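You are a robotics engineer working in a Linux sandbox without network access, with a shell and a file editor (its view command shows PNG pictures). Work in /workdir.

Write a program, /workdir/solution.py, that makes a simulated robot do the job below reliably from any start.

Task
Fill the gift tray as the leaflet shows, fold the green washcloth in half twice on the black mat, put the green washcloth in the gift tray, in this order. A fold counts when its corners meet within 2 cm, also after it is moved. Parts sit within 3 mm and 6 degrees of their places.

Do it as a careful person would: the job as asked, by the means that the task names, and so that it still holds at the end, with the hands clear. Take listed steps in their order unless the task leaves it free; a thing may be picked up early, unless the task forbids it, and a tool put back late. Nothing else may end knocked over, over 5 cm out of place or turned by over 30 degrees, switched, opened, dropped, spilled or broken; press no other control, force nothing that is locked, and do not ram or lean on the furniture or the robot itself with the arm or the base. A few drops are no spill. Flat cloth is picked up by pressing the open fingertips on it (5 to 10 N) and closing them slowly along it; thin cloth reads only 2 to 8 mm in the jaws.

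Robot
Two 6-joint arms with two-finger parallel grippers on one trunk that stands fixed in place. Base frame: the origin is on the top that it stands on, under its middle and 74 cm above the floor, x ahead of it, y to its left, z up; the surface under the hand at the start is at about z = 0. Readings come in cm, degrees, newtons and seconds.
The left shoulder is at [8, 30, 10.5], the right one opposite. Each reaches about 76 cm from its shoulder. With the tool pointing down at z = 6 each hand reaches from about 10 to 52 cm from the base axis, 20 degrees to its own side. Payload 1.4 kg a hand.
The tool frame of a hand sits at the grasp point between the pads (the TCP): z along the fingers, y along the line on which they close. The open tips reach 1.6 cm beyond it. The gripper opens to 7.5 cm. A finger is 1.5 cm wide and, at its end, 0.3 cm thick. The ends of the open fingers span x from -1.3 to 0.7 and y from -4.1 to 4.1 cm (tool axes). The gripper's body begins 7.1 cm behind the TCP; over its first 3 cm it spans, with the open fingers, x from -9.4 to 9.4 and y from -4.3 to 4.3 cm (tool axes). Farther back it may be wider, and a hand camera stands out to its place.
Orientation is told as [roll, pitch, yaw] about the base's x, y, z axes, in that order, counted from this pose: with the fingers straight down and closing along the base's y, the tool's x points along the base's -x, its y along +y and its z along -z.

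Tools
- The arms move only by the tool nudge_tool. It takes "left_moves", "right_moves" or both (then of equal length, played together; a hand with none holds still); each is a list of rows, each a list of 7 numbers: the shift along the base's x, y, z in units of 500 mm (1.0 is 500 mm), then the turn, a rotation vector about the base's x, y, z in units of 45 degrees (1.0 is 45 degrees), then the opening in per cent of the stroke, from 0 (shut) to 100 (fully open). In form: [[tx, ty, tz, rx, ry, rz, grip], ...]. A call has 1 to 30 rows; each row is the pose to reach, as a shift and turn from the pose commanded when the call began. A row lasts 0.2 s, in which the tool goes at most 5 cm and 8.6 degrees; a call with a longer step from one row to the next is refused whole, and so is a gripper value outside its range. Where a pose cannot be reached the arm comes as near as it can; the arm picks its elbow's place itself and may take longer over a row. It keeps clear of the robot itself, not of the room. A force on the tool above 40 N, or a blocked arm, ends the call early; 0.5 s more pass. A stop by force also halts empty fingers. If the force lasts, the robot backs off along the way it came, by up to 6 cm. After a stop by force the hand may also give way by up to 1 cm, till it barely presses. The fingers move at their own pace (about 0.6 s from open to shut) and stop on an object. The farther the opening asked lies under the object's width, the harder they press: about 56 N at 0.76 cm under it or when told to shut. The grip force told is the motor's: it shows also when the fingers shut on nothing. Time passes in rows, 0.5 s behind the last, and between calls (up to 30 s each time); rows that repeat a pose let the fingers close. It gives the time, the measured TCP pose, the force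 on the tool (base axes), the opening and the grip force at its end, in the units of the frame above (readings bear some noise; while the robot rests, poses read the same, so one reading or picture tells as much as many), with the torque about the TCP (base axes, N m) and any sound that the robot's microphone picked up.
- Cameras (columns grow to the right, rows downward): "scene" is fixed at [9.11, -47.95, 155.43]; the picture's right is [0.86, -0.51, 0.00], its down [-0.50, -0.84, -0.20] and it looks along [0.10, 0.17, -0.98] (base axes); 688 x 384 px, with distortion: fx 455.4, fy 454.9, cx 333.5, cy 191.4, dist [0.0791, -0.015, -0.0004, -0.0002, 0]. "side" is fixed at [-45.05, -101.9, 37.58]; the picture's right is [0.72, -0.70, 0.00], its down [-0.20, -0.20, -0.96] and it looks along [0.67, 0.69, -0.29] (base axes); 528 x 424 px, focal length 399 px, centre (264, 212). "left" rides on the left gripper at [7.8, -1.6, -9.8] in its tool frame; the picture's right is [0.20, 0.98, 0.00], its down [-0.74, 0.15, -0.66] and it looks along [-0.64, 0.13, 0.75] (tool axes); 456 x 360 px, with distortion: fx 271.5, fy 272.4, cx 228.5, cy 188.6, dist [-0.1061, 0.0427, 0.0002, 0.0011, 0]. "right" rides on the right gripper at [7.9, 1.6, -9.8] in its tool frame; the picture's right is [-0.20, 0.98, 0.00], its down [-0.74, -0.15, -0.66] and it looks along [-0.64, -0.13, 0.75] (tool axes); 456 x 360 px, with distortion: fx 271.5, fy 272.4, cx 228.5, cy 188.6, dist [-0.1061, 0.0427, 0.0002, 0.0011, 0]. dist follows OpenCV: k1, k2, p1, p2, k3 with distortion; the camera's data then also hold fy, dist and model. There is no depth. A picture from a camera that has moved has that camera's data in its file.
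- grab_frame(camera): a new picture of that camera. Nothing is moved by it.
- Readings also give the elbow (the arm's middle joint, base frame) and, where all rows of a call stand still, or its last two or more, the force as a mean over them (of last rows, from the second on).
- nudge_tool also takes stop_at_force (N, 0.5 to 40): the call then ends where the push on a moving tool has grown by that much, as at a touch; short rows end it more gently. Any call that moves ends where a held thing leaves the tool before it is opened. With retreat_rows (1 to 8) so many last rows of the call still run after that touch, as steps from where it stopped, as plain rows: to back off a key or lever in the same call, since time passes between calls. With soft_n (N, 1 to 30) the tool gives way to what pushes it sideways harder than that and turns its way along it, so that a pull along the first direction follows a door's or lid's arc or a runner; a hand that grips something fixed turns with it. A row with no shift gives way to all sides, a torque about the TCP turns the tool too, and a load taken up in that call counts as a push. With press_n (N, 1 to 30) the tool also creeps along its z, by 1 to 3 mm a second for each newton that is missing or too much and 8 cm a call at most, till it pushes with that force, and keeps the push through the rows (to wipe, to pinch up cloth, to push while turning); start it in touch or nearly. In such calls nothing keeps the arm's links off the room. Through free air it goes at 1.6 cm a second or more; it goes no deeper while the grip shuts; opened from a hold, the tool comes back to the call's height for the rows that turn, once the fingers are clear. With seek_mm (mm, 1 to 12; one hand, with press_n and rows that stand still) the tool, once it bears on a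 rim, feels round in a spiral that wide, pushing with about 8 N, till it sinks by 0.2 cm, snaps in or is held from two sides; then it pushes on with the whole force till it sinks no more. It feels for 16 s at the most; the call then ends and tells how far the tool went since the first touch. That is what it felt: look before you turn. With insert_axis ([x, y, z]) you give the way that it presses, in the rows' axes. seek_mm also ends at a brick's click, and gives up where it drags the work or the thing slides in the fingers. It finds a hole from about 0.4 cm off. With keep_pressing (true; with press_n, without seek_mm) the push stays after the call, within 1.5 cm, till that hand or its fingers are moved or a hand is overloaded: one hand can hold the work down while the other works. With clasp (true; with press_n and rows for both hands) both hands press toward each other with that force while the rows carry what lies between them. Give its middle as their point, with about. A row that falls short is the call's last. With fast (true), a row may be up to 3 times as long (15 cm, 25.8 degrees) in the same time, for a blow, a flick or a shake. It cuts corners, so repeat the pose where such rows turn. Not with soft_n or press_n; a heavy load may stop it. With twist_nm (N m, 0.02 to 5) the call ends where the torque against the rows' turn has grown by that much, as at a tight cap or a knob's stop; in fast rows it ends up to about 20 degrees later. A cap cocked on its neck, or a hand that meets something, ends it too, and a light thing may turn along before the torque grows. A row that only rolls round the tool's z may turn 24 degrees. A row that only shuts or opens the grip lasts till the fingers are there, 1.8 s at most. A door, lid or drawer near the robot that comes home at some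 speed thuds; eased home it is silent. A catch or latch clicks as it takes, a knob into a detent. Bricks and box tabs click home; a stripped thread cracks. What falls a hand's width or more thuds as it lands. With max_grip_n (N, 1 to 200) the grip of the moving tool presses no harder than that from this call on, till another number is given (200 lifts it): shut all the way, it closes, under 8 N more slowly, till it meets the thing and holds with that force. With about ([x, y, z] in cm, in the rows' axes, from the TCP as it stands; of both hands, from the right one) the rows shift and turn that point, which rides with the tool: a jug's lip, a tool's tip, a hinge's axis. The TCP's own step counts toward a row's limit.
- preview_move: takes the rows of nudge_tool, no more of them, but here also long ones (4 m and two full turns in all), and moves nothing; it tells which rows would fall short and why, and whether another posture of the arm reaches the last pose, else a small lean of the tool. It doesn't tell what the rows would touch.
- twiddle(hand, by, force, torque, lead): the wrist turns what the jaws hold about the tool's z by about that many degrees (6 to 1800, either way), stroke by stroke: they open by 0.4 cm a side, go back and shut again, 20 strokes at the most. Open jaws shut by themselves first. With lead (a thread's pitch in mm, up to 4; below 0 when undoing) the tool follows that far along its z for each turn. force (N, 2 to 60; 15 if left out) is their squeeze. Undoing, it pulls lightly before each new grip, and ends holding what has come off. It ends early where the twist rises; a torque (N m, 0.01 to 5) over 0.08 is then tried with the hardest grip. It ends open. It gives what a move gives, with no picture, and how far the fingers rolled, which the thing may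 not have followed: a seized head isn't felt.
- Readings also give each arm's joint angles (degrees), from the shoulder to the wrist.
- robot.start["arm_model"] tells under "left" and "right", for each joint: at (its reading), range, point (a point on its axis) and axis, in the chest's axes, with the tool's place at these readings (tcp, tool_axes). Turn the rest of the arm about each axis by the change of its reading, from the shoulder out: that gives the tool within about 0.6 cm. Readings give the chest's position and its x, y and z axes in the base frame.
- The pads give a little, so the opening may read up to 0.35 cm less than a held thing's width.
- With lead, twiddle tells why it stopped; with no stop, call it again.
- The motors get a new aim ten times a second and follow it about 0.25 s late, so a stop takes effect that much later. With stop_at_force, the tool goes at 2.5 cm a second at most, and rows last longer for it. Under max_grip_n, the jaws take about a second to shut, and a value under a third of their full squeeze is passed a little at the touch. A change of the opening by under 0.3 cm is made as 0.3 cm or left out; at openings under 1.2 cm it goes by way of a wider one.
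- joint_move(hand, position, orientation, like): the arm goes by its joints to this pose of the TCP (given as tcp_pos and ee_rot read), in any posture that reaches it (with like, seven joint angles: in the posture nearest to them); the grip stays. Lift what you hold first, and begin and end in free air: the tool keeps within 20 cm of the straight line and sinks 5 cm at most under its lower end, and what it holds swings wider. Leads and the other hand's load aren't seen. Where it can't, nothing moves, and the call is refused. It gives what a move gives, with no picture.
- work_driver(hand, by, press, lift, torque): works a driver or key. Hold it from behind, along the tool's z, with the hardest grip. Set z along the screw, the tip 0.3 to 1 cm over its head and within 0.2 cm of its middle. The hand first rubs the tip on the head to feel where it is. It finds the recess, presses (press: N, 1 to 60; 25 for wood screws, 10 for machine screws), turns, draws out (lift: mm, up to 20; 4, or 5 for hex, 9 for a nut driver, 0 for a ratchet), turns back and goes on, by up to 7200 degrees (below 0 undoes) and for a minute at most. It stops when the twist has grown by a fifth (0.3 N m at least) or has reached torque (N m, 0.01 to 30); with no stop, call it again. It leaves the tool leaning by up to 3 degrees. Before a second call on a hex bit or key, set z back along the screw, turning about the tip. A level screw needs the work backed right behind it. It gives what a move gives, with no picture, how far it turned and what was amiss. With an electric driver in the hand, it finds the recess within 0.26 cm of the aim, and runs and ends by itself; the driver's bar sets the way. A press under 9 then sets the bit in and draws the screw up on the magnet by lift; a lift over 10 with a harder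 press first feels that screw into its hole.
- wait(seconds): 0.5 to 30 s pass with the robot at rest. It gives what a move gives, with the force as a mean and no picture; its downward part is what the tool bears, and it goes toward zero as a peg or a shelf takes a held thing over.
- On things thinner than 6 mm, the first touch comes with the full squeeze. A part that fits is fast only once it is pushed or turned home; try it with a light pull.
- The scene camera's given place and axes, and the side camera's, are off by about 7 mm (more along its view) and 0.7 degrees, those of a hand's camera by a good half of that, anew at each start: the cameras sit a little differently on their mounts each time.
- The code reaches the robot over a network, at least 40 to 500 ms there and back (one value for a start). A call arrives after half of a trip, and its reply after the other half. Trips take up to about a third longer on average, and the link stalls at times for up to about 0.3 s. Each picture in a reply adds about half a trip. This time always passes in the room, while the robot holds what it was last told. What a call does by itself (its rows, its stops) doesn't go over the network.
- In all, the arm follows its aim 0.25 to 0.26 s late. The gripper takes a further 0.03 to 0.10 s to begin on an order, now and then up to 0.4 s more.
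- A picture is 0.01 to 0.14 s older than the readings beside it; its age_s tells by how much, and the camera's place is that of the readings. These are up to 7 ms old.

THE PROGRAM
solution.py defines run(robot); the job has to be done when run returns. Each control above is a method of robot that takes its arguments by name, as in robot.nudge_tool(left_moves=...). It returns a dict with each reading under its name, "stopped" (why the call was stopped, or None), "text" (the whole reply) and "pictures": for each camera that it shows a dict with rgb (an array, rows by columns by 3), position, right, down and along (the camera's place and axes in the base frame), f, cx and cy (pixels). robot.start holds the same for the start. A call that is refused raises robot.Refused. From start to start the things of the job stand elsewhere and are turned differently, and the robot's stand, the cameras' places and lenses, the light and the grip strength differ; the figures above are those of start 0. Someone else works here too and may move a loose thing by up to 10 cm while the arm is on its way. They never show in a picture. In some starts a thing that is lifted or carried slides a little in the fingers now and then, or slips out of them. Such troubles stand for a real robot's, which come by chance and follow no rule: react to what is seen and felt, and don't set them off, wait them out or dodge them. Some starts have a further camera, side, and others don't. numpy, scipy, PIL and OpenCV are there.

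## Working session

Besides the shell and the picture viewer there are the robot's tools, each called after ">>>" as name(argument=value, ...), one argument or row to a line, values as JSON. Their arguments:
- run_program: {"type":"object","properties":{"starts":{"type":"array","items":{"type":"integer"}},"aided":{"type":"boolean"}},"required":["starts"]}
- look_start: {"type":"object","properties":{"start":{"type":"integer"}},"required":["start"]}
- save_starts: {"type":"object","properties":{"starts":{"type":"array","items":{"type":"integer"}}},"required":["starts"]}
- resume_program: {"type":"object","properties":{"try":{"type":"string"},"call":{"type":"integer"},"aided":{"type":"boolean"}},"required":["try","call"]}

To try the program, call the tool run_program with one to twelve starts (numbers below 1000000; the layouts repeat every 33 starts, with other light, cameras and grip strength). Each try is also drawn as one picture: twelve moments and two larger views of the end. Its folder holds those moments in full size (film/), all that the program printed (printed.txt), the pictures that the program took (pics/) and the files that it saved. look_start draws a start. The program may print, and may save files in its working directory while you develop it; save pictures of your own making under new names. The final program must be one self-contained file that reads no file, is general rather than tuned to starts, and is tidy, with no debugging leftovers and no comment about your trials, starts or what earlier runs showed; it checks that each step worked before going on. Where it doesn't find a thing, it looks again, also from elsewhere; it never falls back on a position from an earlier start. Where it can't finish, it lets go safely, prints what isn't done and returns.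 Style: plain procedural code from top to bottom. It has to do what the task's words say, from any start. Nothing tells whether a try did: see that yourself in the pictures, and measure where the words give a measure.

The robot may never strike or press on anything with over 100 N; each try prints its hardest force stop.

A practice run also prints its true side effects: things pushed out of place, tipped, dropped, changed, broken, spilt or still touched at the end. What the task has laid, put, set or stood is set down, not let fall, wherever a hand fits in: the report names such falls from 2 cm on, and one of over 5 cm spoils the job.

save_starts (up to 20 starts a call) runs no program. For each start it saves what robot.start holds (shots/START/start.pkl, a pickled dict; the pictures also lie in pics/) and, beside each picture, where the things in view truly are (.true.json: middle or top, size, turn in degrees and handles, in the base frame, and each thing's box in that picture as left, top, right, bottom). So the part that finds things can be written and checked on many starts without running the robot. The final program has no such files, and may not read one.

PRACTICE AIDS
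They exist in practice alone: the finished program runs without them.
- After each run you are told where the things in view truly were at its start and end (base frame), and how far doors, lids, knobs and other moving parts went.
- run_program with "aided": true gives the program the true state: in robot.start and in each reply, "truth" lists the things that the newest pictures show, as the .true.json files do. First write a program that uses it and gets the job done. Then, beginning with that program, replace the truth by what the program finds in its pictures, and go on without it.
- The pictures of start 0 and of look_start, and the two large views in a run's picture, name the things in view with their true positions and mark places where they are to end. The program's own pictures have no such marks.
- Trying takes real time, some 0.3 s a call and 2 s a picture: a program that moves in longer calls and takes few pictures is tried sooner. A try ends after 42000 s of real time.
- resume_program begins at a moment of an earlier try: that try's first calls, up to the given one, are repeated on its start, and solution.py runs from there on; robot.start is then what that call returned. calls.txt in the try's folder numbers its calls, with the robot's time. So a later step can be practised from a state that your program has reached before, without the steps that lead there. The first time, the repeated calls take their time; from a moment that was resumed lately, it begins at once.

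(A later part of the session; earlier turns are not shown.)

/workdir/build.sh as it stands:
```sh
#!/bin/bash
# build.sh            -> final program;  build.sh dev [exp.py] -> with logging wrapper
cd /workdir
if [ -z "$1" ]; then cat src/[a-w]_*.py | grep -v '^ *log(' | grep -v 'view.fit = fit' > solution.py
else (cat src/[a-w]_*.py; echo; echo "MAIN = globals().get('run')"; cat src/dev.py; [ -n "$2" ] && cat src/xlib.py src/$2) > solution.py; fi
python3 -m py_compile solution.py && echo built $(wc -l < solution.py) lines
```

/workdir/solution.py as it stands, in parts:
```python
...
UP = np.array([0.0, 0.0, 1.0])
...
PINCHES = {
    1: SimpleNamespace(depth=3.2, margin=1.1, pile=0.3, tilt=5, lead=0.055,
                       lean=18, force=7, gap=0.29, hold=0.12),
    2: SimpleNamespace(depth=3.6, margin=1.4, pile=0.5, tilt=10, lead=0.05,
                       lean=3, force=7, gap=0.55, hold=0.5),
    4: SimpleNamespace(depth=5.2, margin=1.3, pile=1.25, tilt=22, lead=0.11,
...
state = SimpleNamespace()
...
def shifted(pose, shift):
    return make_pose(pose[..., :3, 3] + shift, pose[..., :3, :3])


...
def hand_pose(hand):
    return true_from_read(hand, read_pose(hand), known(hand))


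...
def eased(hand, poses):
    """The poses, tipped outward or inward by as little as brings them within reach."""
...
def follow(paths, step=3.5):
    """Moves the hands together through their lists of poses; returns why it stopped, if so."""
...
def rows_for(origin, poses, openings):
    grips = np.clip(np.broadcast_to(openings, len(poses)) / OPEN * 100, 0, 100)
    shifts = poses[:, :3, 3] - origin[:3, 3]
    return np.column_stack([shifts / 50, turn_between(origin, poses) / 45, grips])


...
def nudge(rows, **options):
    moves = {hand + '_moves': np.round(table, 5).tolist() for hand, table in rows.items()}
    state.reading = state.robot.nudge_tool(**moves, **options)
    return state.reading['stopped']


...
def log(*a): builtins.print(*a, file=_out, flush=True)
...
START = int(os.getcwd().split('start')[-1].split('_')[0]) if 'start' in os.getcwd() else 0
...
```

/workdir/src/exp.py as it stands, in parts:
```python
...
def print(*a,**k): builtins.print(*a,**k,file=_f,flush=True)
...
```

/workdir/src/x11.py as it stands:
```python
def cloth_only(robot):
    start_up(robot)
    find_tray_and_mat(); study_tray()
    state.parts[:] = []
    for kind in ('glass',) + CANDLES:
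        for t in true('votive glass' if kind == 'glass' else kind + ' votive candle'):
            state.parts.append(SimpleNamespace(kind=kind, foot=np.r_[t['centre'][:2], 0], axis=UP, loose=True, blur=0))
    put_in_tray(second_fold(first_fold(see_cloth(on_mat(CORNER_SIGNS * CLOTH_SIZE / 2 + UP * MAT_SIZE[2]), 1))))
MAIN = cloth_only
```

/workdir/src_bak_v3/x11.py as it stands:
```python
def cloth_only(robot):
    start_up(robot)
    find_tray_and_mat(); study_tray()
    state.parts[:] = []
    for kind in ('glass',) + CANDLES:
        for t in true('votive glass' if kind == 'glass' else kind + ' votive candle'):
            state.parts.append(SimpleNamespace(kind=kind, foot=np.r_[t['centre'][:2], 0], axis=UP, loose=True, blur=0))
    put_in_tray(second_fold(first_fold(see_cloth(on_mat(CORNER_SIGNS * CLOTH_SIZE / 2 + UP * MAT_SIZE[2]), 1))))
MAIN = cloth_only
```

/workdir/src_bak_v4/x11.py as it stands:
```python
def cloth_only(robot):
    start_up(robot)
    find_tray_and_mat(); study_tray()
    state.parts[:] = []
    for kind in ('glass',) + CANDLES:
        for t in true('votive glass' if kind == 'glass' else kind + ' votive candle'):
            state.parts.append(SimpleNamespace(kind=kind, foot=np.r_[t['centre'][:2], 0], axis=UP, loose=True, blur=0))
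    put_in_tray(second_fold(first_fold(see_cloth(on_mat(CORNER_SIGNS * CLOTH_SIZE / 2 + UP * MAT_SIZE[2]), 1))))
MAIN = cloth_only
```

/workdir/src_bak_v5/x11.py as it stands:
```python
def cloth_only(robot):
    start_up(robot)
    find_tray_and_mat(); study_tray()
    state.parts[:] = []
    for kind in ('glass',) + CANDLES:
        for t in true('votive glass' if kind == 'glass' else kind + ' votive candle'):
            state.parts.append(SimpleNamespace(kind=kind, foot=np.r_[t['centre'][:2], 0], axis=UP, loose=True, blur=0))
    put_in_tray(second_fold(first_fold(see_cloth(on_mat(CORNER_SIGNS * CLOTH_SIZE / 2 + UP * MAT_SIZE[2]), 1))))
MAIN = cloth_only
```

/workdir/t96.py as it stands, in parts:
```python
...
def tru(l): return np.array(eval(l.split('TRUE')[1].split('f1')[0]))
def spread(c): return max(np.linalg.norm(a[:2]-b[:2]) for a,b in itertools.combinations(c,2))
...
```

View /workdir/v/a.png

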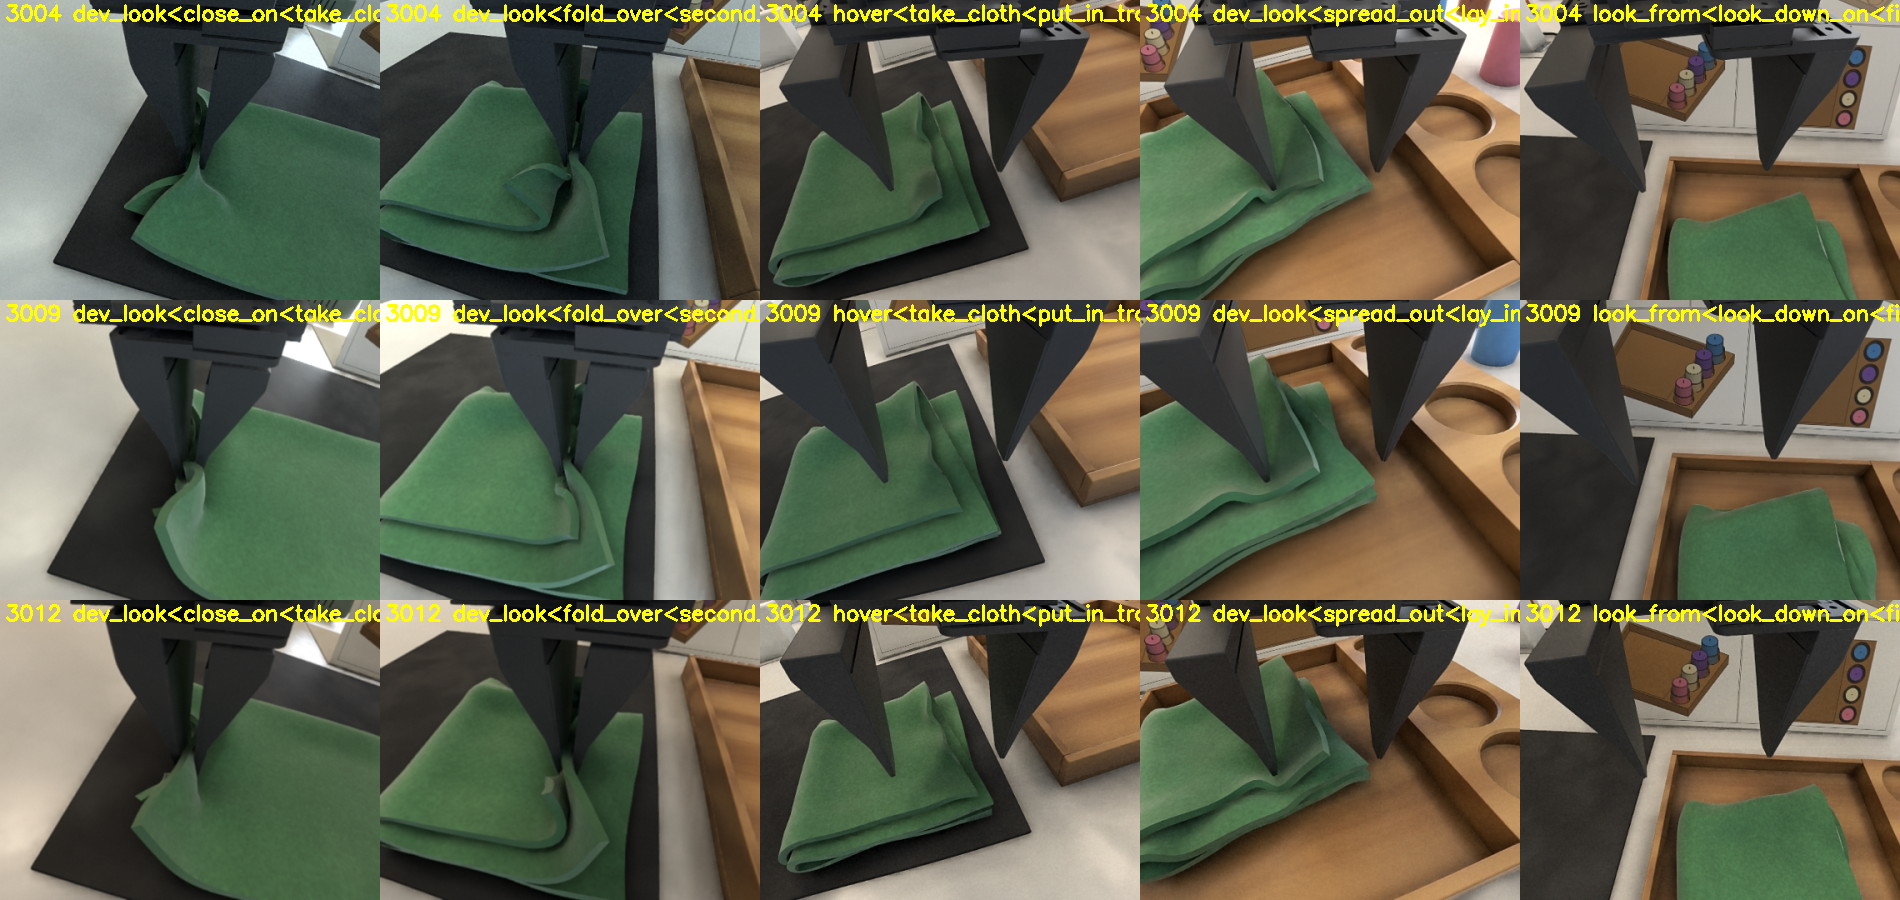

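```bash
cd /workdir && cat > t99.py <<'EOF'
import sys,re,glob,numpy as np
from t96 import tru,spread
np.set_printoptions(precision=2,suppress=True,linewidth=220)
def nums(s): return [float(x) for x in re.findall(r'-?\d+\.\d*(?:e-?\d+)?',s)]
def rows(runs):
    R=[]
    for run in runs:
        for d in sorted(glob.glob('runs/%s_*'%run),key=lambda d:int(d.split('start')[1].split('_')[0])):
            s=int(d.split('start')[1].split('_')[0]); L=open(d+'/out.txt').read().split('\n')
            i4=[k for k,l in enumerate(L) if l.startswith('SEEN 4') and 'TRUE' in l]; i2=[k for k,l in enumerate(L) if l.startswith('SEEN 2') and 'TRUE' in l]
            if len(i4)<2 or not i2: continue
            r=dict(run=run,s=s,sh=s%33 in(13,19,24))
            a,b,c=tru(L[i2[-1]]),tru(L[i4[-2]]),tru(L[i4[-1]])
            r.update(f1x=(a[3]-a[0])[0],f1y=(a[3]-a[0])[1],f2y=(b[0]-b[3])[1],f2x=(b[0]-b[3])[0],f2z=b[0][2],f2c3=(b[3]-b[1])[1],f2c3x=(b[3]-b[1])[0],ey=(c[0]-c[3])[1],ex=(c[0]-c[3])[0],ez=c[0][2],sp=spread(c),sp2=spread(b))
            for tag,seg,ref in (('F',L[i2[-1]:i4[-2]],a),('T',L[i4[-2]:i4[-1]],b)):
                for l in seg:
                    w=l.split(' ')[0]
                    if w=='hover': r[tag+'off']=nums(l.split('off')[1])[0]; r[tag+'open']=nums(l.split('open')[1])[0]
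                    if w=='touch': r.update(zip([tag+'t'+k for k in 'xyz'],nums(l)))
                    if w=='pinched': r.update(zip([tag+'p'+k for k in 'xyzg'],nums(l)))
                    if w=='landed': r.update(zip([tag+'l'+k for k in 'xyzg'],nums(l)))
                    if w=='laid': r.update(zip([tag+'l'+k for k in 'xyzg'],nums(l.split('TRUE')[0])))
                    if w in('held','down','laid','opened','aloft') and 'TRUE' in l:
                        t=tru(l); r[tag+w+'y']=(t[0]-t[3])[1]; r[tag+w+'z']=t[0][2]
                        if w=='held': r[tag+'drag']=(t[3]-ref[3])[1]
            R.append(r)
    return R
if __name__=='__main__':
    R=[r for r in rows(sys.argv[2:]) if not r['sh']]
    print(len(R))
    for target in sys.argv[1].split(','):
        out=[]
        for k in sorted({k for r in R for k in r}-{'run','s','sh',target}):
            xy=np.array([(r[k],r[target]) for r in R if k in r and target in r],float)
            if len(xy)>12 and xy[:,0].std()>1e-6:
                c=np.corrcoef(xy.T)[0,1]
                if abs(c)>0.3: out.append((abs(c),'%s %.2f (n%d, %.2f+-%.2f)'%(k,c,len(xy),xy[:,0].mean(),xy[:,0].std())))
        print(target,':',*[o[1]+';' for o in sorted(out)[::-1]])
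EOF
python3 t99.py ey,f2y,sp 018 019 025 026 028 029 036 043
```

```text
59
ey : sp 0.76 (n59, 1.41+-0.40); f2y 0.67 (n59, 1.05+-0.23); Topenedz -0.62 (n38, 4.48+-0.48); sp2 0.55 (n59, 1.25+-0.29); Taloftz -0.51 (n38, 11.32+-0.53); Tlaidz -0.50 (n38, 5.41+-0.45); Fpy 0.47 (n59, 0.51+-0.10); Theldy 0.45 (n38, 0.81+-0.65); Talofty 0.43 (n38, 1.02+-0.59); Theldz -0.42 (n38, 4.53+-0.45); Flz 0.40 (n59, 0.29+-0.20); Topenedy 0.37 (n38, 2.49+-0.27); Fly -0.36 (n59, -0.13+-0.23); Tlaidy 0.33 (n38, 1.22+-0.61);
f2y : sp2 0.71 (n59, 1.25+-0.29); ey 0.67 (n59, 1.17+-0.36); Fpy 0.59 (n59, 0.51+-0.10); Topenedz -0.56 (n38, 4.48+-0.48); sp 0.53 (n59, 1.41+-0.40); Tlaidz -0.53 (n38, 5.41+-0.45); Theldz -0.48 (n38, 4.53+-0.45); Taloftz -0.47 (n38, 11.32+-0.53); Fheldz -0.35 (n38, 1.99+-0.84); Flz 0.33 (n59, 0.29+-0.20); Tpx -0.31 (n59, 0.50+-0.17);
sp : ey 0.76 (n59, 1.17+-0.36); sp2 0.54 (n59, 1.25+-0.29); f2y 0.53 (n59, 1.05+-0.23); Ttz 0.52 (n59, 0.29+-0.08); Flz 0.48 (n59, 0.29+-0.20); Topenedz -0.44 (n38, 4.48+-0.48); Fly -0.39 (n59, -0.13+-0.23); Fpy 0.38 (n59, 0.51+-0.10); Tlg 0.35 (n59, 1.08+-0.03); f2c3 0.33 (n59, -0.55+-0.43); Tpg 0.33 (n59, 1.13+-0.04);
```

```bash
cd /workdir && cat > design.py <<'EOF'
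import numpy as np
STARTS = [s for s in range(3015, 3200) if s % 33 not in (13, 19, 24)]
G = np.array([1, 1, -1, 1, 1, 1, -1, -1, -1, 1, -1])
PB = np.array([np.roll(G, k) for k in range(11)] + [-np.ones(11, int)])
PERM = [3, 7, 0, 9, 5, 1, 10, 2, 8, 4, 6]
DESIGN = np.r_[PB, -PB, PB[:, PERM], -PB[:, PERM]]
LEVELS = dict(f1l=(-0.7, -1.05), f1r=(-0.2, 0.25), lead=(0.02, 0.14), depth=(3.3, 4.1), px=(5.2, 6.8), lz=(1.3, 2.0),
              force=(5, 9), height=(7.5, 10), along=(2.4, 3.4), tdepth=(4.6, 5.4), comb=(0, 1))
def variant(start): return {k: v[int(x > 0)] for (k, v), x in zip(LEVELS.items(), DESIGN[STARTS.index(start)])}
EOF
cat src/x11.py > src/x14.py; grep -v "^import" design.py >> src/x14.py; cat >> src/x14.py <<'EOF'
V = variant(START)
log('VARIANT', *V.values())
vars(PINCHES[2]).update(lead=V['lead'], depth=V['depth'], force=V['force'])
PINCHES[4].depth = V['tdepth']
_plan = plan_pinch
def plan_pinch(hand, layers, edge, inward, attempt, **aims):
    if layers == 1: aims['shift'] = aims['shift'] + [0, V['f1l'] + 0.95 if hand == 'left' else V['f1r'] - 0.2, 0]
    if layers == 2:
        aims['shift'] = aims['shift'] + [0, 0, V['lz'] - 1.7]; aims['height'] = V['height']
        edge = edge + (V['px'] - 6.1) * np.cross(UP, inward)
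    if layers == 4: edge = edge + (V['along'] - 2.4) * np.cross(inward, UP)
    return _plan(hand, layers, edge, inward, attempt, **aims)
_lift = lift_off
def lift_off(hands):
    if len(hands) == 2 or not V['comb']: return _lift(hands)
    hand = hands[0]
    lifts, gaps = np.array([0.1, 0.2, 0.3, 1, 1.7, 1.9, 2.1, 2.4, 3, 4.5, 7]), np.array([1.4, 2.2, 3, 3, 3, 3, 3, 3, 3, 3, 3])
    onward = np.array([0, 0, 0, 0.2, 0.8, 1.7, 2.6, 3.5, 4.2, 4.5, 4.5])
    state.opening[hand] = 3
    path = eased(hand, shifted(hand_pose(hand), lifts[:, None] * UP + onward[:, None] * np.array([0, -1, 0])))
    if nudge({hand: rows_for(hand_pose(hand), path, gaps)}):
        follow({hand: path[-1:]})
EOF
./build.sh dev x14.py && python3 -c "
import ast;ast.parse(open('solution.py').read())
from design import *
for b in range(4): print(STARTS[12*b:12*b+12])
print(variant(3015)); print(np.abs(DESIGN.T@DESIGN-48*np.eye(11)).max())"; grep -n "^G\b\|^PB\b\|^V\b\|^LEVELS\|^STARTS\|^PERM\|^DESIGN" solution.py
```

```text
built 2240 lines
[3015, 3017, 3018, 3019, 3020, 3021, 3023, 3024, 3025, 3026, 3028, 3029]
[3030, 3031, 3032, 3033, 3034, 3035, 3036, 3037, 3038, 3039, 3040, 3041]
[3042, 3043, 3044, 3045, 3046, 3047, 3048, 3050, 3051, 3052, 3053, 3054]
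[3056, 3057, 3058, 3059, 3061, 3062, 3063, 3064, 3065, 3066, 3067, 3068]
{'f1l': -1.05, 'f1r': 0.25, 'lead': 0.02, 'depth': 4.1, 'px': 6.8, 'lz': 2.0, 'force': 5, 'height': 7.5, 'along': 2.4, 'tdepth': 5.4, 'comb': 0}
0.0
2211:STARTS = [s for s in range(3015, 3200) if s % 33 not in (13, 19, 24)]
2212:G = np.array([1, 1, -1, 1, 1, 1, -1, -1, -1, 1, -1])
2213:PB = np.array([np.roll(G, k) for k in range(11)] + [-np.ones(11, int)])
2214:PERM = [3, 7, 0, 9, 5, 1, 10, 2, 8, 4, 6]
2215:DESIGN = np.r_[PB, -PB, PB[:, PERM], -PB[:, PERM]]
2216:LEVELS = dict(f1l=(-0.7, -1.05), f1r=(-0.2, 0.25), lead=(0.02, 0.14), depth=(3.3, 4.1), px=(5.2, 6.8), lz=(1.3, 2.0),
2219:V = variant(START)
```

>>> run_program(
  starts=[3015,3017,3018,3019,3020,3021,3023,3024,3025,3026,3028,3029],
  aided=true,
)

```text
start 3015: the program ran to its end; ended at 133 s after 87 calls; force stops 0; side effects: none; picture: runs/044_start3015/film.png
truly, at the start (base frame, cm): votive glass middle [33.2, -68.7, 1.8], turned 73.0 degrees; pink votive candle middle [35.1, -57.0, 3.4], turned 92.0 degrees; votive glass middle [9.2, -55.7, 1.8], turned -161.0 degrees; cream votive candle middle [10.8, -66.2, 3.4], turned -68.0 degrees; votive glass middle [52.0, -59.1, 1.8], turned -170.0 degrees; purple votive candle middle [57.1, -51.0, 3.4], turned -74.0 degrees; votive glass middle [43.8, -52.1, 1.8], turned 131.0 degrees; blue votive candle middle [18.9, -55.1, 3.4], turned 35.0 degrees; green washcloth middle [29.9, 1.4, 0.6], its own corners [[14.9, 15.6, 0.6], [15.6, -12.5, 0.6], [44.0, -12.3, 0.6], [43.3, 15.8, 0.6]], 100% lying open; black mat top [29.8, 1.5, 0.3], turned -90.0 degrees; gift tray top [28.8, -28.4, 0.6], turned -90.0 degrees; probe thermometer middle [9.4, -80.0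, 0.9], turned 0.0 degrees; jar lid middle [12.2, -88.8, 8.4], turned -150.0 degrees; candle jar middle [12.2, -88.8, 4.5], turned -150.0 degrees; copper tray middle [9.5, -89.5, 0.7], turned -88.0 degrees; plastic beaker middle [4.9, -90.0, 3.5], turned -58.0 degrees
truly, at the end (base frame, cm): votive glass middle [33.2, -68.7, 1.8], turned 73.0 degrees; pink votive candle middle [35.1, -57.0, 3.4], turned 92.0 degrees; votive glass middle [9.2, -55.7, 1.8], turned -161.0 degrees; cream votive candle middle [10.8, -66.2, 3.4], turned -68.0 degrees; votive glass middle [52.0, -59.1, 1.8], turned -170.0 degrees; purple votive candle middle [57.1, -51.0, 3.4], turned -74.0 degrees; votive glass middle [43.8, -52.1, 1.8], turned 131.0 degrees; blue votive candle middle [18.9, -55.1, 3.4], turned 35.0 degrees; green washcloth middle [29.1, -27.5, 2.1], its own corners [[23.8, -34.3, 3.5], [23.9, -34.9, 0.9], [22.9, -34.7, 1.5], [24.5, -35.5, 1.6]], 26% lying open; black mat top [29.8, 1.5, 0.3], turned -90.0 degrees; gift tray top [28.8, -28.4, 0.6], turned -90.0 degrees; gift tray middle [28.8, -32.0, 1.4], turned -90.0 degrees; leaflet middle [56.7, -25.0, 13.3], turned -90.0 degrees; candle lid middle [72.8, -39.0, 8.2], turned 110.0 degrees; finished candle middle [72.8, -39.0, 4.3], turned 110.0 degrees

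start 3017: the program ran to its end; ended at 141 s after 88 calls; force stops 0; side effects: none; picture: runs/044_start3017/film.png
truly, at the start (base frame, cm): votive glass middle [27.6, -71.9, 1.8], turned -5.0 degrees; pink votive candle middle [13.2, -56.8, 3.4], turned -3.0 degrees; votive glass middle [20.9, -61.3, 1.8], turned 79.0 degrees; cream votive candle middle [55.8, -54.8, 3.4], turned -159.0 degrees; votive glass middle [22.1, -52.6, 1.8], turned 134.0 degrees; purple votive candle middle [40.2, -62.1, 3.4], turned -21.0 degrees; votive glass middle [30.7, -54.0, 1.8], turned 100.0 degrees; blue votive candle middle [39.3, -53.4, 3.4], turned 31.0 degrees; green washcloth middle [29.9, 1.4, 0.6], its own corners [[14.9, 15.6, 0.6], [15.6, -12.5, 0.6], [44.0, -12.3, 0.6], [43.3, 15.8, 0.6]], 100% lying open; black mat top [29.8, 1.5, 0.3], turned -90.0 degrees; gift tray top [28.8, -28.4, 0.6], turned -90.0 degrees; probe thermometer middle [9.4, -80.0, 0.9], turned 0.0 degrees; unit button middle [0.8, -79.5, 1.8], slid to -0.0 (shut 0.0, open 0.1); hold button middle [0.8, -80.5, 1.8], slid to -0.0 (shut 0.0, open 0.1); jar lid middle [12.2, -88.8, 8.4], turned -150.0 degrees; power button middle [-0.2, -80.0, 1.8], slid to -0.0 (shut 0.0, open 0.1)
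truly, at the end (base frame, cm): votive glass middle [27.6, -71.9, 1.8], turned -5.0 degrees; pink votive candle middle [13.2, -56.8, 3.4], turned -3.0 degrees; votive glass middle [20.9, -61.3, 1.8], turned 79.0 degrees; cream votive candle middle [55.8, -54.8, 3.4], turned -159.0 degrees; votive glass middle [22.1, -52.6, 1.8], turned 134.0 degrees; purple votive candle middle [40.2, -62.1, 3.4], turned -21.0 degrees; votive glass middle [30.7, -54.0, 1.8], turned 100.0 degrees; blue votive candle middle [39.3, -53.4, 3.4], turned 31.0 degrees; green washcloth middle [28.7, -27.7, 1.9], its own corners [[24.0, -34.6, 3.4], [23.4, -35.1, 0.9], [23.5, -35.7, 1.3], [24.3, -36.0, 1.7]], 27% lying open; black mat top [29.8, 1.5, 0.3], turned -90.0 degrees; gift tray top [28.8, -28.4, 0.6], turned -90.0 degrees; gift tray middle [28.8, -32.0, 1.4], turned -90.0 degrees; leaflet middle [56.7, -25.0, 13.3], turned -90.0 degrees; candle lid middle [72.8, -39.0, 8.2], turned 110.0 degrees; finished candle middle [72.8, -39.0, 4.3], turned 110.0 degrees
truly, parts that move: unit button slides from 0 (shut) to 1 (open) mm: -0 at the start, -0 to -0 on the way, -0 at the end; hold button slides from 0 (shut) to 1 (open) mm: -0 at the start, -0 to -0 on the way, -0 at the end; power button slides from 0 (shut) to 1 (open) mm: -0 at the start, -0 to -0 on the way, -0 at the end

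start 3018: the program ran to its end; ended at 145 s after 89 calls; force stops 0; side effects: none; picture: runs/044_start3018/film.png
truly, at the start (base frame, cm): votive glass middle [5.2, -51.2, 1.8], turned -110.0 degrees; pink votive candle middle [14.6, -66.6, 3.4], turned -71.0 degrees; votive glass middle [25.5, -71.1, 1.8], turned -21.0 degrees; cream votive candle middle [26.3, -60.2, 3.4], turned -26.0 degrees; votive glass middle [31.2, -52.8, 1.8], turned -174.0 degrees; purple votive candle middle [35.2, -70.6, 3.4], turned 126.0 degrees; votive glass middle [48.1, -53.2, 1.8], turned 24.0 degrees; blue votive candle middle [4.1, -43.0, 3.4], turned -138.0 degrees; green washcloth middle [29.9, 1.4, 0.6], its own corners [[14.9, 15.6, 0.6], [15.6, -12.5, 0.6], [44.0, -12.3, 0.6], [43.3, 15.8, 0.6]], 100% lying open; black mat top [29.8, 1.5, 0.3], turned -90.0 degrees; gift tray top [28.8, -28.4, 0.6], turned -90.0 degrees; gift tray middle [28.8, -32.0, 1.4], turned -90.0 degrees; leaflet middle [56.7, -25.0, 13.3], turned -90.0 degrees; candle lid middle [72.8, -39.0, 8.2], turned 110.0 degrees; finished candle middle [72.8, -39.0, 4.3], turned 110.0 degrees; waxed wick middle [72.0, -55.9, 6.5], turned 90.0 degrees
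truly, at the end (base frame, cm): votive glass middle [5.2, -51.2, 1.8], turned -110.0 degrees; pink votive candle middle [14.6, -66.6, 3.4], turned -71.0 degrees; votive glass middle [25.5, -71.1, 1.8], turned -21.0 degrees; cream votive candle middle [26.3, -60.2, 3.4], turned -26.0 degrees; votive glass middle [31.2, -52.8, 1.8], turned -174.0 degrees; purple votive candle middle [35.2, -70.6, 3.4], turned 126.0 degrees; votive glass middle [48.1, -53.2, 1.8], turned 24.0 degrees; blue votive candle middle [4.1, -43.0, 3.4], turned -138.0 degrees; green washcloth middle [29.1, -27.5, 2.0], its own corners [[23.7, -34.1, 3.2], [23.9, -34.9, 0.9], [23.7, -35.6, 1.4], [23.8, -35.4, 2.4]], 27% lying open; black mat top [29.8, 1.5, 0.3], turned -90.0 degrees; gift tray top [28.8, -28.4, 0.6], turned -90.0 degrees; gift tray middle [28.8, -32.0, 1.4], turned -90.0 degrees; leaflet middle [56.7, -25.0, 13.3], turned -90.0 degrees; candle lid middle [72.8, -39.0, 8.2], turned 110.0 degrees; finished candle middle [72.8, -39.0, 4.3], turned 110.0 degrees

start 3019: the program ran to its end; ended at 145 s after 91 calls; force stops 0; side effects: none; picture: runs/044_start3019/film.png
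truly, at the start (base frame, cm): votive glass middle [9.9, -68.8, 1.8], turned -145.0 degrees; pink votive candle middle [39.4, -61.2, 3.4], turned 155.0 degrees; votive glass middle [59.3, -62.5, 1.8], turned 94.0 degrees; cream votive candle middle [31.2, -67.2, 3.4], turned 0.0 degrees; votive glass middle [35.0, -52.3, 1.8], turned 35.0 degrees; purple votive candle middle [31.7, -60.4, 3.4], turned 140.0 degrees; votive glass middle [60.5, -54.0, 1.8], turned 159.0 degrees; blue votive candle middle [9.9, -42.6, 3.4], turned 119.0 degrees; green washcloth middle [29.9, 1.4, 0.6], its own corners [[14.9, 15.6, 0.6], [15.6, -12.5, 0.6], [44.0, -12.3, 0.6], [43.3, 15.8, 0.6]], 100% lying open; black mat top [29.8, 1.5, 0.3], turned -90.0 degrees; gift tray top [28.8, -28.4, 0.6], turned -90.0 degrees; probe thermometer middle [9.4, -80.0, 0.9], turned 0.0 degrees; jar lid middle [12.2, -88.8, 8.4], turned -150.0 degrees; candle jar middle [12.2, -88.8, 4.5], turned -150.0 degrees; copper tray middle [9.5, -89.5, 0.7], turned -88.0 degrees; plastic beaker middle [4.9, -90.0, 3.5], turned -58.0 degrees
truly, at the end (base frame, cm): votive glass middle [9.9, -68.8, 1.8], turned -145.0 degrees; pink votive candle middle [39.4, -61.2, 3.4], turned 155.0 degrees; votive glass middle [59.3, -62.5, 1.8], turned 94.0 degrees; cream votive candle middle [31.2, -67.2, 3.4], turned 0.0 degrees; votive glass middle [35.0, -52.3, 1.8], turned 35.0 degrees; purple votive candle middle [31.7, -60.4, 3.4], turned 140.0 degrees; votive glass middle [60.5, -54.0, 1.8], turned 159.0 degrees; blue votive candle middle [9.9, -42.6, 3.4], turned 119.0 degrees; green washcloth middle [29.4, -27.5, 2.0], its own corners [[23.6, -33.2, 3.7], [23.6, -34.8, 0.9], [22.9, -34.7, 1.4], [23.6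, -34.8, 2.2]], 27% lying open; black mat top [29.8, 1.5, 0.3], turned -90.0 degrees; gift tray top [28.8, -28.4, 0.6], turned -90.0 degrees; gift tray middle [28.8, -32.0, 1.4], turned -90.0 degrees; leaflet middle [56.8, -25.3, 13.3], turned -90.0 degrees; candle lid middle [72.8, -39.0, 8.2], turned 110.0 degrees; finished candle middle [72.8, -39.0, 4.3], turned 110.0 degrees

start 3020: the program ran to its end; ended at 135 s after 89 calls; force stops 0; side effects: none; picture: runs/044_start3020/film.png
truly, at the start (base frame, cm): votive glass middle [8.9, -50.4, 1.8], turned 89.0 degrees; pink votive candle middle [45.3, -65.8, 3.4], turned -150.0 degrees; votive glass middle [24.3, -59.0, 1.8], turned 54.0 degrees; cream votive candle middle [2.9, -67.0, 3.4], turned -32.0 degrees; votive glass middle [35.5, -61.1, 1.8], turned 42.0 degrees; purple votive candle middle [34.1, -52.9, 3.4], turned -52.0 degrees; votive glass middle [50.6, -56.5, 1.8], turned 45.0 degrees; blue votive candle middle [22.1, -68.5, 3.4], turned -178.0 degrees; green washcloth middle [29.9, 1.4, 0.6], its own corners [[14.9, 15.6, 0.6], [15.6, -12.5, 0.6], [44.0, -12.3, 0.6], [43.3, 15.8, 0.6]], 100% lying open; black mat top [29.8, 1.5, 0.3], turned -90.0 degrees; gift tray top [28.8, -28.4, 0.6], turned -90.0 degrees; probe thermometer middle [9.4, -80.0, 0.9], turned 0.0 degrees; jar lid middle [12.2, -88.8, 8.4], turned -150.0 degrees; candle jar middle [12.2, -88.8, 4.5], turned -150.0 degrees; copper tray middle [9.5, -89.5, 0.7], turned -88.0 degrees; plastic beaker middle [4.9, -90.0, 3.5], turned -58.0 degrees
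truly, at the end (base frame, cm): votive glass middle [8.9, -50.4, 1.8], turned 89.0 degrees; pink votive candle middle [45.3, -65.8, 3.4], turned -150.0 degrees; votive glass middle [24.3, -59.0, 1.8], turned 54.0 degrees; cream votive candle middle [2.9, -67.0, 3.4], turned -32.0 degrees; votive glass middle [35.5, -61.1, 1.8], turned 42.0 degrees; purple votive candle middle [34.1, -52.9, 3.4], turned -52.0 degrees; votive glass middle [50.6, -56.5, 1.8], turned 45.0 degrees; blue votive candle middle [22.1, -68.5, 3.4], turned -178.0 degrees; green washcloth middle [29.3, -28.4, 1.9], its own corners [[24.3, -34.4, 5.2], [23.3, -35.4, 0.9], [23.4, -36.5, 1.0], [29.6, -32.3, 1.9]], 27% lying open; black mat top [29.8, 1.5, 0.3], turned -90.0 degrees; gift tray top [28.8, -28.4, 0.6], turned -90.0 degrees; gift tray middle [28.8, -32.0, 1.4], turned -90.0 degrees; leaflet middle [56.7, -25.0, 13.3], turned -90.0 degrees; candle lid middle [72.8, -39.0, 8.2], turned 110.0 degrees; finished candle middle [72.8, -39.0, 4.3], turned 110.0 degrees

start 3021: the program ran to its end; ended at 173 s after 89 calls; force stops 0; side effects: none; picture: runs/044_start3021/film.png
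truly, at the start (base frame, cm): votive glass middle [47.1, -56.2, 1.8], turned -99.0 degrees; pink votive candle middle [32.6, -68.6, 3.4], turned 132.0 degrees; votive glass middle [25.3, -57.5, 1.8], turned 62.0 degrees; cream votive candle middle [4.3, -61.6, 3.4], turned -149.0 degrees; votive glass middle [44.0, -72.8, 1.8], turned -12.0 degrees; purple votive candle middle [37.5, -60.1, 3.4], turned 118.0 degrees; votive glass middle [18.5, -66.0, 1.8], turned 51.0 degrees; blue votive candle middle [14.5, -55.2, 3.4], turned 77.0 degrees; green washcloth middle [29.9, 1.4, 0.6], its own corners [[14.9, 15.6, 0.6], [15.6, -12.5, 0.6], [44.0, -12.3, 0.6], [43.3, 15.8, 0.6]], 100% lying open; black mat top [29.8, 1.5, 0.3], turned -90.0 degrees; gift tray top [28.8, -28.4, 0.6], turned -90.0 degrees; probe thermometer middle [9.4, -80.0, 0.9], turned 0.0 degrees; jar lid middle [12.2, -88.8, 8.4], turned -150.0 degrees; candle jar middle [12.2, -88.8, 4.5], turned -150.0 degrees; plastic beaker middle [4.9, -90.0, 3.5], turned -58.0 degrees; copper tray middle [9.5, -89.5, 0.7], turned -88.0 degrees
truly, at the end (base frame, cm): votive glass middle [47.1, -56.2, 1.8], turned -99.0 degrees; pink votive candle middle [32.6, -68.6, 3.4], turned 132.0 degrees; votive glass middle [25.3, -57.5, 1.8], turned 62.0 degrees; cream votive candle middle [4.3, -61.6, 3.4], turned -149.0 degrees; votive glass middle [44.0, -72.8, 1.8], turned -12.0 degrees; purple votive candle middle [37.5, -60.1, 3.4], turned 118.0 degrees; votive glass middle [18.5, -66.0, 1.8], turned 51.0 degrees; blue votive candle middle [14.5, -55.2, 3.4], turned 77.0 degrees; green washcloth middle [28.9, -27.6, 1.9], its own corners [[23.5, -34.0, 3.4], [22.7, -34.3, 0.9], [22.7, -35.1, 1.2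], [23.6, -35.5, 1.6]], 27% lying open; black mat top [29.8, 1.5, 0.3], turned -90.0 degrees; gift tray top [28.8, -28.4, 0.6], turned -90.0 degrees; gift tray middle [28.8, -32.0, 1.4], turned -90.0 degrees; leaflet middle [56.7, -25.0, 13.3], turned -90.0 degrees; candle lid middle [72.8, -39.0, 8.2], turned 110.0 degrees; finished candle middle [72.8, -39.0, 4.3], turned 110.0 degrees

start 3023: the program ran to its end; ended at 136 s after 89 calls; force stops 0; side effects: none; picture: runs/044_start3023/film.png
truly, at the start (base frame, cm): votive glass middle [16.1, -67.0, 1.8], turned 87.0 degrees; pink votive candle middle [17.5, -58.4, 3.4], turned -101.0 degrees; votive glass middle [26.3, -57.7, 1.8], turned -62.0 degrees; cream votive candle middle [11.7, -40.8, 3.4], turned 97.0 degrees; votive glass middle [37.1, -54.2, 1.8], turned -99.0 degrees; purple votive candle middle [32.3, -68.5, 3.4], turned 59.0 degrees; votive glass middle [43.7, -64.8, 1.8], turned -66.0 degrees; blue votive candle middle [54.0, -55.5, 3.4], turned -113.0 degrees; green washcloth middle [29.9, 1.4, 0.6], its own corners [[14.9, 15.6, 0.6], [15.6, -12.5, 0.6], [44.0, -12.3, 0.6], [43.3, 15.8, 0.6]], 100% lying open; black mat top [29.8, 1.5, 0.3], turned -90.0 degrees; gift tray top [28.8, -28.4, 0.6], turned -90.0 degrees; probe thermometer middle [9.4, -80.0, 0.9], turned 0.0 degrees; gift tray middle [28.8, -32.0, 1.4], turned -90.0 degrees; jar lid middle [12.2, -88.8, 8.4], turned -150.0 degrees; candle jar middle [12.2, -88.8, 4.5], turned -150.0 degrees; plastic beaker middle [4.9, -90.0, 3.5], turned -58.0 degrees
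truly, at the end (base frame, cm): votive glass middle [16.1, -67.0, 1.8], turned 87.0 degrees; pink votive candle middle [17.5, -58.4, 3.4], turned -101.0 degrees; votive glass middle [26.3, -57.7, 1.8], turned -62.0 degrees; cream votive candle middle [11.7, -40.8, 3.4], turned 97.0 degrees; votive glass middle [37.1, -54.2, 1.8], turned -99.0 degrees; purple votive candle middle [32.3, -68.5, 3.4], turned 59.0 degrees; votive glass middle [43.7, -64.8, 1.8], turned -66.0 degrees; blue votive candle middle [54.0, -55.5, 3.4], turned -113.0 degrees; green washcloth middle [29.0, -26.9, 1.8], its own corners [[24.8, -33.6, 4.2], [23.5, -34.0, 0.9], [23.4, -35.0, 1.0], [23.8, -35.1, 1.6]], 27% lying open; black mat top [29.8, 1.5, 0.3], turned -90.0 degrees; gift tray top [28.8, -28.4, 0.6], turned -90.0 degrees; gift tray middle [28.8, -32.0, 1.4], turned -90.0 degrees; leaflet middle [56.2, -26.3, 13.3], turned -92.0 degrees; candle lid middle [72.8, -39.0, 8.2], turned 110.0 degrees; finished candle middle [72.8, -39.0, 4.3], turned 110.0 degrees

start 3024: the program ran to its end; ended at 133 s after 89 calls; force stops 0; side effects: none; picture: runs/044_start3024/film.png
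truly, at the start (base frame, cm): votive glass middle [25.8, -53.8, 1.8], turned 122.0 degrees; pink votive candle middle [13.2, -52.1, 3.4], turned -4.0 degrees; votive glass middle [0.0, -56.9, 1.8], turned -127.0 degrees; cream votive candle middle [10.6, -71.2, 3.4], turned -54.0 degrees; votive glass middle [20.6, -69.5, 1.8], turned -76.0 degrees; purple votive candle middle [50.7, -55.3, 3.4], turned -120.0 degrees; votive glass middle [15.5, -60.7, 1.8], turned -93.0 degrees; blue votive candle middle [47.5, -68.8, 3.4], turned -4.0 degrees; green washcloth middle [29.9, 1.4, 0.6], its own corners [[14.9, 15.6, 0.6], [15.6, -12.5, 0.6], [44.0, -12.3, 0.6], [43.3, 15.8, 0.6]], 100% lying open; black mat top [29.8, 1.5, 0.3], turned -90.0 degrees; gift tray top [28.8, -28.4, 0.6], turned -90.0 degrees; gift tray middle [28.8, -32.0, 1.4], turned -90.0 degrees; leaflet middle [56.7, -25.0, 13.3], turned -90.0 degrees; candle lid middle [72.8, -39.0, 8.2], turned 110.0 degrees; finished candle middle [72.8, -39.0, 4.3], turned 110.0 degrees; waxed wick middle [72.0, -55.9, 6.5], turned 90.0 degrees
truly, at the end (base frame, cm): votive glass middle [25.8, -53.8, 1.8], turned 122.0 degrees; pink votive candle middle [13.2, -52.1, 3.4], turned -4.0 degrees; votive glass middle [0.0, -56.9, 1.8], turned -127.0 degrees; cream votive candle middle [10.6, -71.2, 3.4], turned -54.0 degrees; votive glass middle [20.6, -69.5, 1.8], turned -76.0 degrees; purple votive candle middle [50.7, -55.3, 3.4], turned -120.0 degrees; votive glass middle [15.5, -60.7, 1.8], turned -93.0 degrees; blue votive candle middle [47.5, -68.8, 3.4], turned -4.0 degrees; green washcloth middle [29.3, -27.4, 2.0], its own corners [[24.3, -33.7, 3.4], [23.7, -34.5, 0.9], [23.4, -35.0, 1.3],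 [23.9, -35.3, 1.7]], 27% lying open; black mat top [29.8, 1.5, 0.3], turned -90.0 degrees; gift tray top [28.8, -28.4, 0.6], turned -90.0 degrees; gift tray middle [28.8, -32.0, 1.4], turned -90.0 degrees; leaflet middle [56.7, -25.0, 13.3], turned -90.0 degrees; candle lid middle [72.8, -39.0, 8.2], turned 110.0 degrees; finished candle middle [72.8, -39.0, 4.3], turned 110.0 degrees

start 3025: the program ran to its end; ended at 148 s after 91 calls; force stops 0; side effects: none; picture: runs/044_start3025/film.png
truly, at the start (base frame, cm): votive glass middle [7.1, -53.8, 1.8], turned 128.0 degrees; pink votive candle middle [39.0, -52.1, 3.4], turned 131.0 degrees; votive glass middle [21.2, -73.0, 1.8], turned 26.0 degrees; cream votive candle middle [23.7, -63.2, 3.4], turned -125.0 degrees; votive glass middle [42.8, -60.9, 1.8], turned 90.0 degrees; purple votive candle middle [29.6, -51.5, 3.4], turned -169.0 degrees; votive glass middle [50.1, -53.9, 1.8], turned 158.0 degrees; blue votive candle middle [29.4, -71.4, 3.4], turned -92.0 degrees; green washcloth middle [29.9, 1.4, 0.6], its own corners [[14.9, 15.6, 0.6], [15.6, -12.5, 0.6], [44.0, -12.3, 0.6], [43.3, 15.8, 0.6]], 100% lying open; black mat top [29.8, 1.5, 0.3], turned -90.0 degrees; gift tray top [28.8, -28.4, 0.6], turned -90.0 degrees; probe thermometer middle [9.4, -80.0, 0.9], turned 0.0 degrees; gift tray middle [28.8, -32.0, 1.4], turned -90.0 degrees; jar lid middle [12.2, -88.8, 8.4], turned -150.0 degrees; candle jar middle [12.2, -88.8, 4.5], turned -150.0 degrees; copper tray middle [9.5, -89.5, 0.7], turned -88.0 degrees
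truly, at the end (base frame, cm): votive glass middle [7.1, -53.8, 1.8], turned 128.0 degrees; pink votive candle middle [39.0, -52.1, 3.4], turned 131.0 degrees; votive glass middle [21.2, -73.0, 1.8], turned 26.0 degrees; cream votive candle middle [23.7, -63.2, 3.4], turned -125.0 degrees; votive glass middle [42.8, -60.9, 1.8], turned 90.0 degrees; purple votive candle middle [29.6, -51.5, 3.4], turned -169.0 degrees; votive glass middle [50.1, -53.9, 1.8], turned 158.0 degrees; blue votive candle middle [29.4, -71.4, 3.4], turned -92.0 degrees; green washcloth middle [29.0, -27.3, 1.8], its own corners [[24.0, -33.5, 3.6], [23.7, -34.3, 0.9], [23.3, -34.9, 1.2], [23.6, -35.3, 1.7]], 27% lying open; black mat top [29.8, 1.5, 0.3], turned -90.0 degrees; gift tray top [28.8, -28.4, 0.6], turned -90.0 degrees; gift tray middle [28.8, -32.0, 1.4], turned -90.0 degrees; leaflet middle [56.7, -25.0, 13.3], turned -90.0 degrees; candle lid middle [72.8, -39.0, 8.2], turned 110.0 degrees

start 3026: the program ran to its end; ended at 134 s after 90 calls; force stops 0; side effects: none; picture: runs/044_start3026/film.png
truly, at the start (base frame, cm): votive glass middle [16.5, -65.3, 1.8], turned 126.0 degrees; pink votive candle middle [41.6, -62.7, 3.4], turned 132.0 degrees; votive glass middle [44.0, -51.1, 1.8], turned 106.0 degrees; cream votive candle middle [4.8, -52.1, 3.4], turned -172.0 degrees; votive glass middle [32.6, -53.2, 1.8], turned -57.0 degrees; purple votive candle middle [24.2, -58.4, 3.4], turned 106.0 degrees; votive glass middle [51.5, -58.4, 1.8], turned 92.0 degrees; blue votive candle middle [22.4, -51.2, 3.4], turned -65.0 degrees; green washcloth middle [29.9, 1.4, 0.6], its own corners [[14.9, 15.6, 0.6], [15.6, -12.5, 0.6],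 [44.0, -12.3, 0.6], [43.3, 15.8, 0.6]], 100% lying open; black mat top [29.8, 1.5, 0.3], turned -90.0 degrees; gift tray top [28.8, -28.4, 0.6], turned -90.0 degrees; probe thermometer middle [9.4, -80.0, 0.9], turned 0.0 degrees; jar lid middle [12.2, -88.8, 8.4], turned -150.0 degrees; candle jar middle [12.2, -88.8, 4.5], turned -150.0 degrees; gift tray middle [28.8, -32.0, 1.4], turned -90.0 degrees; copper tray middle [9.5, -89.5, 0.7], turned -88.0 degrees
truly, at the end (base frame, cm): votive glass middle [16.5, -65.3, 1.8], turned 126.0 degrees; pink votive candle middle [41.6, -62.7, 3.4], turned 132.0 degrees; votive glass middle [44.0, -51.1, 1.8], turned 106.0 degrees; cream votive candle middle [4.8, -52.1, 3.4], turned -172.0 degrees; votive glass middle [32.6, -53.2, 1.8], turned -57.0 degrees; purple votive candle middle [24.2, -58.4, 3.4], turned 106.0 degrees; votive glass middle [51.5, -58.4, 1.8], turned 92.0 degrees; blue votive candle middle [22.4, -51.2, 3.4], turned -65.0 degrees; green washcloth middle [29.3, -27.2, 2.1], its own corners [[23.7, -33.4, 3.5], [24.3, -34.4, 0.9], [23.8, -35.2, 1.2], [24.4, -35.1, 1.7]], 25% lying open; black mat top [29.8, 1.5, 0.3], turned -90.0 degrees; gift tray top [28.8, -28.4, 0.6], turned -90.0 degrees; gift tray middle [28.8, -32.0, 1.4], turned -90.0 degrees; leaflet middle [56.7, -25.0, 13.3], turned -90.0 degrees

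start 3028: the program ran to its end; ended at 136 s after 89 calls; force stops 0; side effects: none; picture: runs/044_start3028/film.png
truly, at the start (base frame, cm): votive glass middle [22.7, -61.2, 1.8], turned -150.0 degrees; pink votive candle middle [47.2, -66.7, 3.4], turned 139.0 degrees; votive glass middle [32.9, -62.6, 1.8], turned 65.0 degrees; cream votive candle middle [21.2, -54.1, 3.4], turned 2.0 degrees; votive glass middle [8.9, -51.2, 1.8], turned 58.0 degrees; purple votive candle middle [39.6, -53.8, 3.4], turned 29.0 degrees; votive glass middle [59.4, -57.9, 1.8], turned -24.0 degrees; blue votive candle middle [2.6, -61.7, 3.4], turned 15.0 degrees; green washcloth middle [29.9, 1.4, 0.6], its own corners [[14.9, 15.6, 0.6], [15.6, -12.5, 0.6], [44.0, -12.3, 0.6], [43.3, 15.8, 0.6]], 100% lying open; black mat top [29.8, 1.5, 0.3], turned -90.0 degrees; gift tray top [28.8, -28.4, 0.6], turned -90.0 degrees; probe thermometer middle [9.4, -80.0, 0.9], turned 0.0 degrees; jar lid middle [12.2, -88.8, 8.4], turned -150.0 degrees; candle jar middle [12.2, -88.8, 4.5], turned -150.0 degrees; copper tray middle [9.5, -89.5, 0.7], turned -88.0 degrees; plastic beaker middle [4.9, -90.0, 3.5], turned -58.0 degrees
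truly, at the end (base frame, cm): votive glass middle [22.7, -61.2, 1.8], turned -150.0 degrees; pink votive candle middle [47.2, -66.7, 3.4], turned 139.0 degrees; votive glass middle [32.9, -62.6, 1.8], turned 65.0 degrees; cream votive candle middle [21.2, -54.1, 3.4], turned 2.0 degrees; votive glass middle [8.9, -51.2, 1.8], turned 58.0 degrees; purple votive candle middle [39.6, -53.8, 3.4], turned 29.0 degrees; votive glass middle [59.4, -57.9, 1.8], turned -24.0 degrees; blue votive candle middle [2.6, -61.7, 3.4], turned 15.0 degrees; green washcloth middle [29.4, -27.6, 1.9], its own corners [[23.8, -33.2, 3.8], [23.2, -34.6, 0.9], [23.3, -35.5, 1.2], [23.4, -34.5, 2.2]], 27% lying open; black mat top [29.8, 1.5, 0.3], turned -90.0 degrees; gift tray top [28.8, -28.4, 0.6], turned -90.0 degrees; gift tray middle [28.8, -32.0, 1.4], turned -90.0 degrees; leaflet middle [56.1, -27.9, 13.3], turned -92.0 degrees; candle lid middle [72.8, -39.0, 8.2], turned 110.0 degrees; finished candle middle [72.8, -39.0, 4.3], turned 110.0 degrees

start 3029: the program ran to its end; ended at 135 s after 90 calls; force stops 0; side effects: none; picture: runs/044_start3029/film.png
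truly, at the start (base frame, cm): votive glass middle [18.8, -70.1, 1.8], turned 124.0 degrees; pink votive candle middle [29.4, -50.7, 3.4], turned 114.0 degrees; votive glass middle [32.4, -67.8, 1.8], turned -7.0 degrees; cream votive candle middle [23.3, -59.5, 3.4], turned 79.0 degrees; votive glass middle [6.4, -47.1, 1.8], turned 127.0 degrees; purple votive candle middle [34.6, -58.3, 3.4], turned 111.0 degrees; votive glass middle [42.0, -50.8, 1.8], turned 74.0 degrees; blue votive candle middle [49.9, -60.8, 3.4], turned 43.0 degrees; green washcloth middle [29.9, 1.4, 0.6], its own corners [[14.9, 15.6, 0.6], [15.6, -12.5, 0.6], [44.0, -12.3, 0.6], [43.3, 15.8, 0.6]], 100% lying open; black mat top [29.8, 1.5, 0.3], turned -90.0 degrees; gift tray top [28.8, -28.4, 0.6], turned -90.0 degrees; unit button middle [0.8, -79.5, 1.8], slid to -0.0 (shut 0.0, open 0.1); probe thermometer middle [9.4, -80.0, 0.9], turned 0.0 degrees; power button middle [-0.2, -80.0, 1.8], slid to -0.0 (shut 0.0, open 0.1); hold button middle [0.8, -80.5, 1.8], slid to -0.0 (shut 0.0, open 0.1); jar lid middle [12.2, -88.8, 8.4], turned -150.0 degrees
truly, at the end (base frame, cm): votive glass middle [18.8, -70.1, 1.8], turned 124.0 degrees; pink votive candle middle [29.4, -50.7, 3.4], turned 114.0 degrees; votive glass middle [32.4, -67.8, 1.8], turned -7.0 degrees; cream votive candle middle [23.3, -59.5, 3.4], turned 79.0 degrees; votive glass middle [6.4, -47.1, 1.8], turned 127.0 degrees; purple votive candle middle [34.6, -58.3, 3.4], turned 111.0 degrees; votive glass middle [42.0, -50.8, 1.8], turned 74.0 degrees; blue votive candle middle [49.9, -60.8, 3.4], turned 43.0 degrees; green washcloth middle [28.9, -27.2, 2.0], its own corners [[24.5, -33.4, 3.5], [23.7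, -35.0, 0.9], [23.3, -35.2, 1.5], [24.0, -35.2, 2.3]], 26% lying open; black mat top [29.8, 1.5, 0.3], turned -90.0 degrees; gift tray top [28.8, -28.4, 0.6], turned -90.0 degrees; gift tray middle [28.8, -32.0, 1.4], turned -90.0 degrees; leaflet middle [56.7, -25.0, 13.3], turned -90.0 degrees; candle lid middle [72.8, -39.0, 8.2], turned 110.0 degrees
truly, parts that move: unit button slides from 0 (shut) to 1 (open) mm: -0 at the start, -0 to -0 on the way, -0 at the end; power button slides from 0 (shut) to 1 (open) mm: -0 at the start, -0 to -0 on the way, -0 at the end; hold button slides from 0 (shut) to 1 (open) mm: -0 at the start, -0 to -0 on the way, -0 at the end
```

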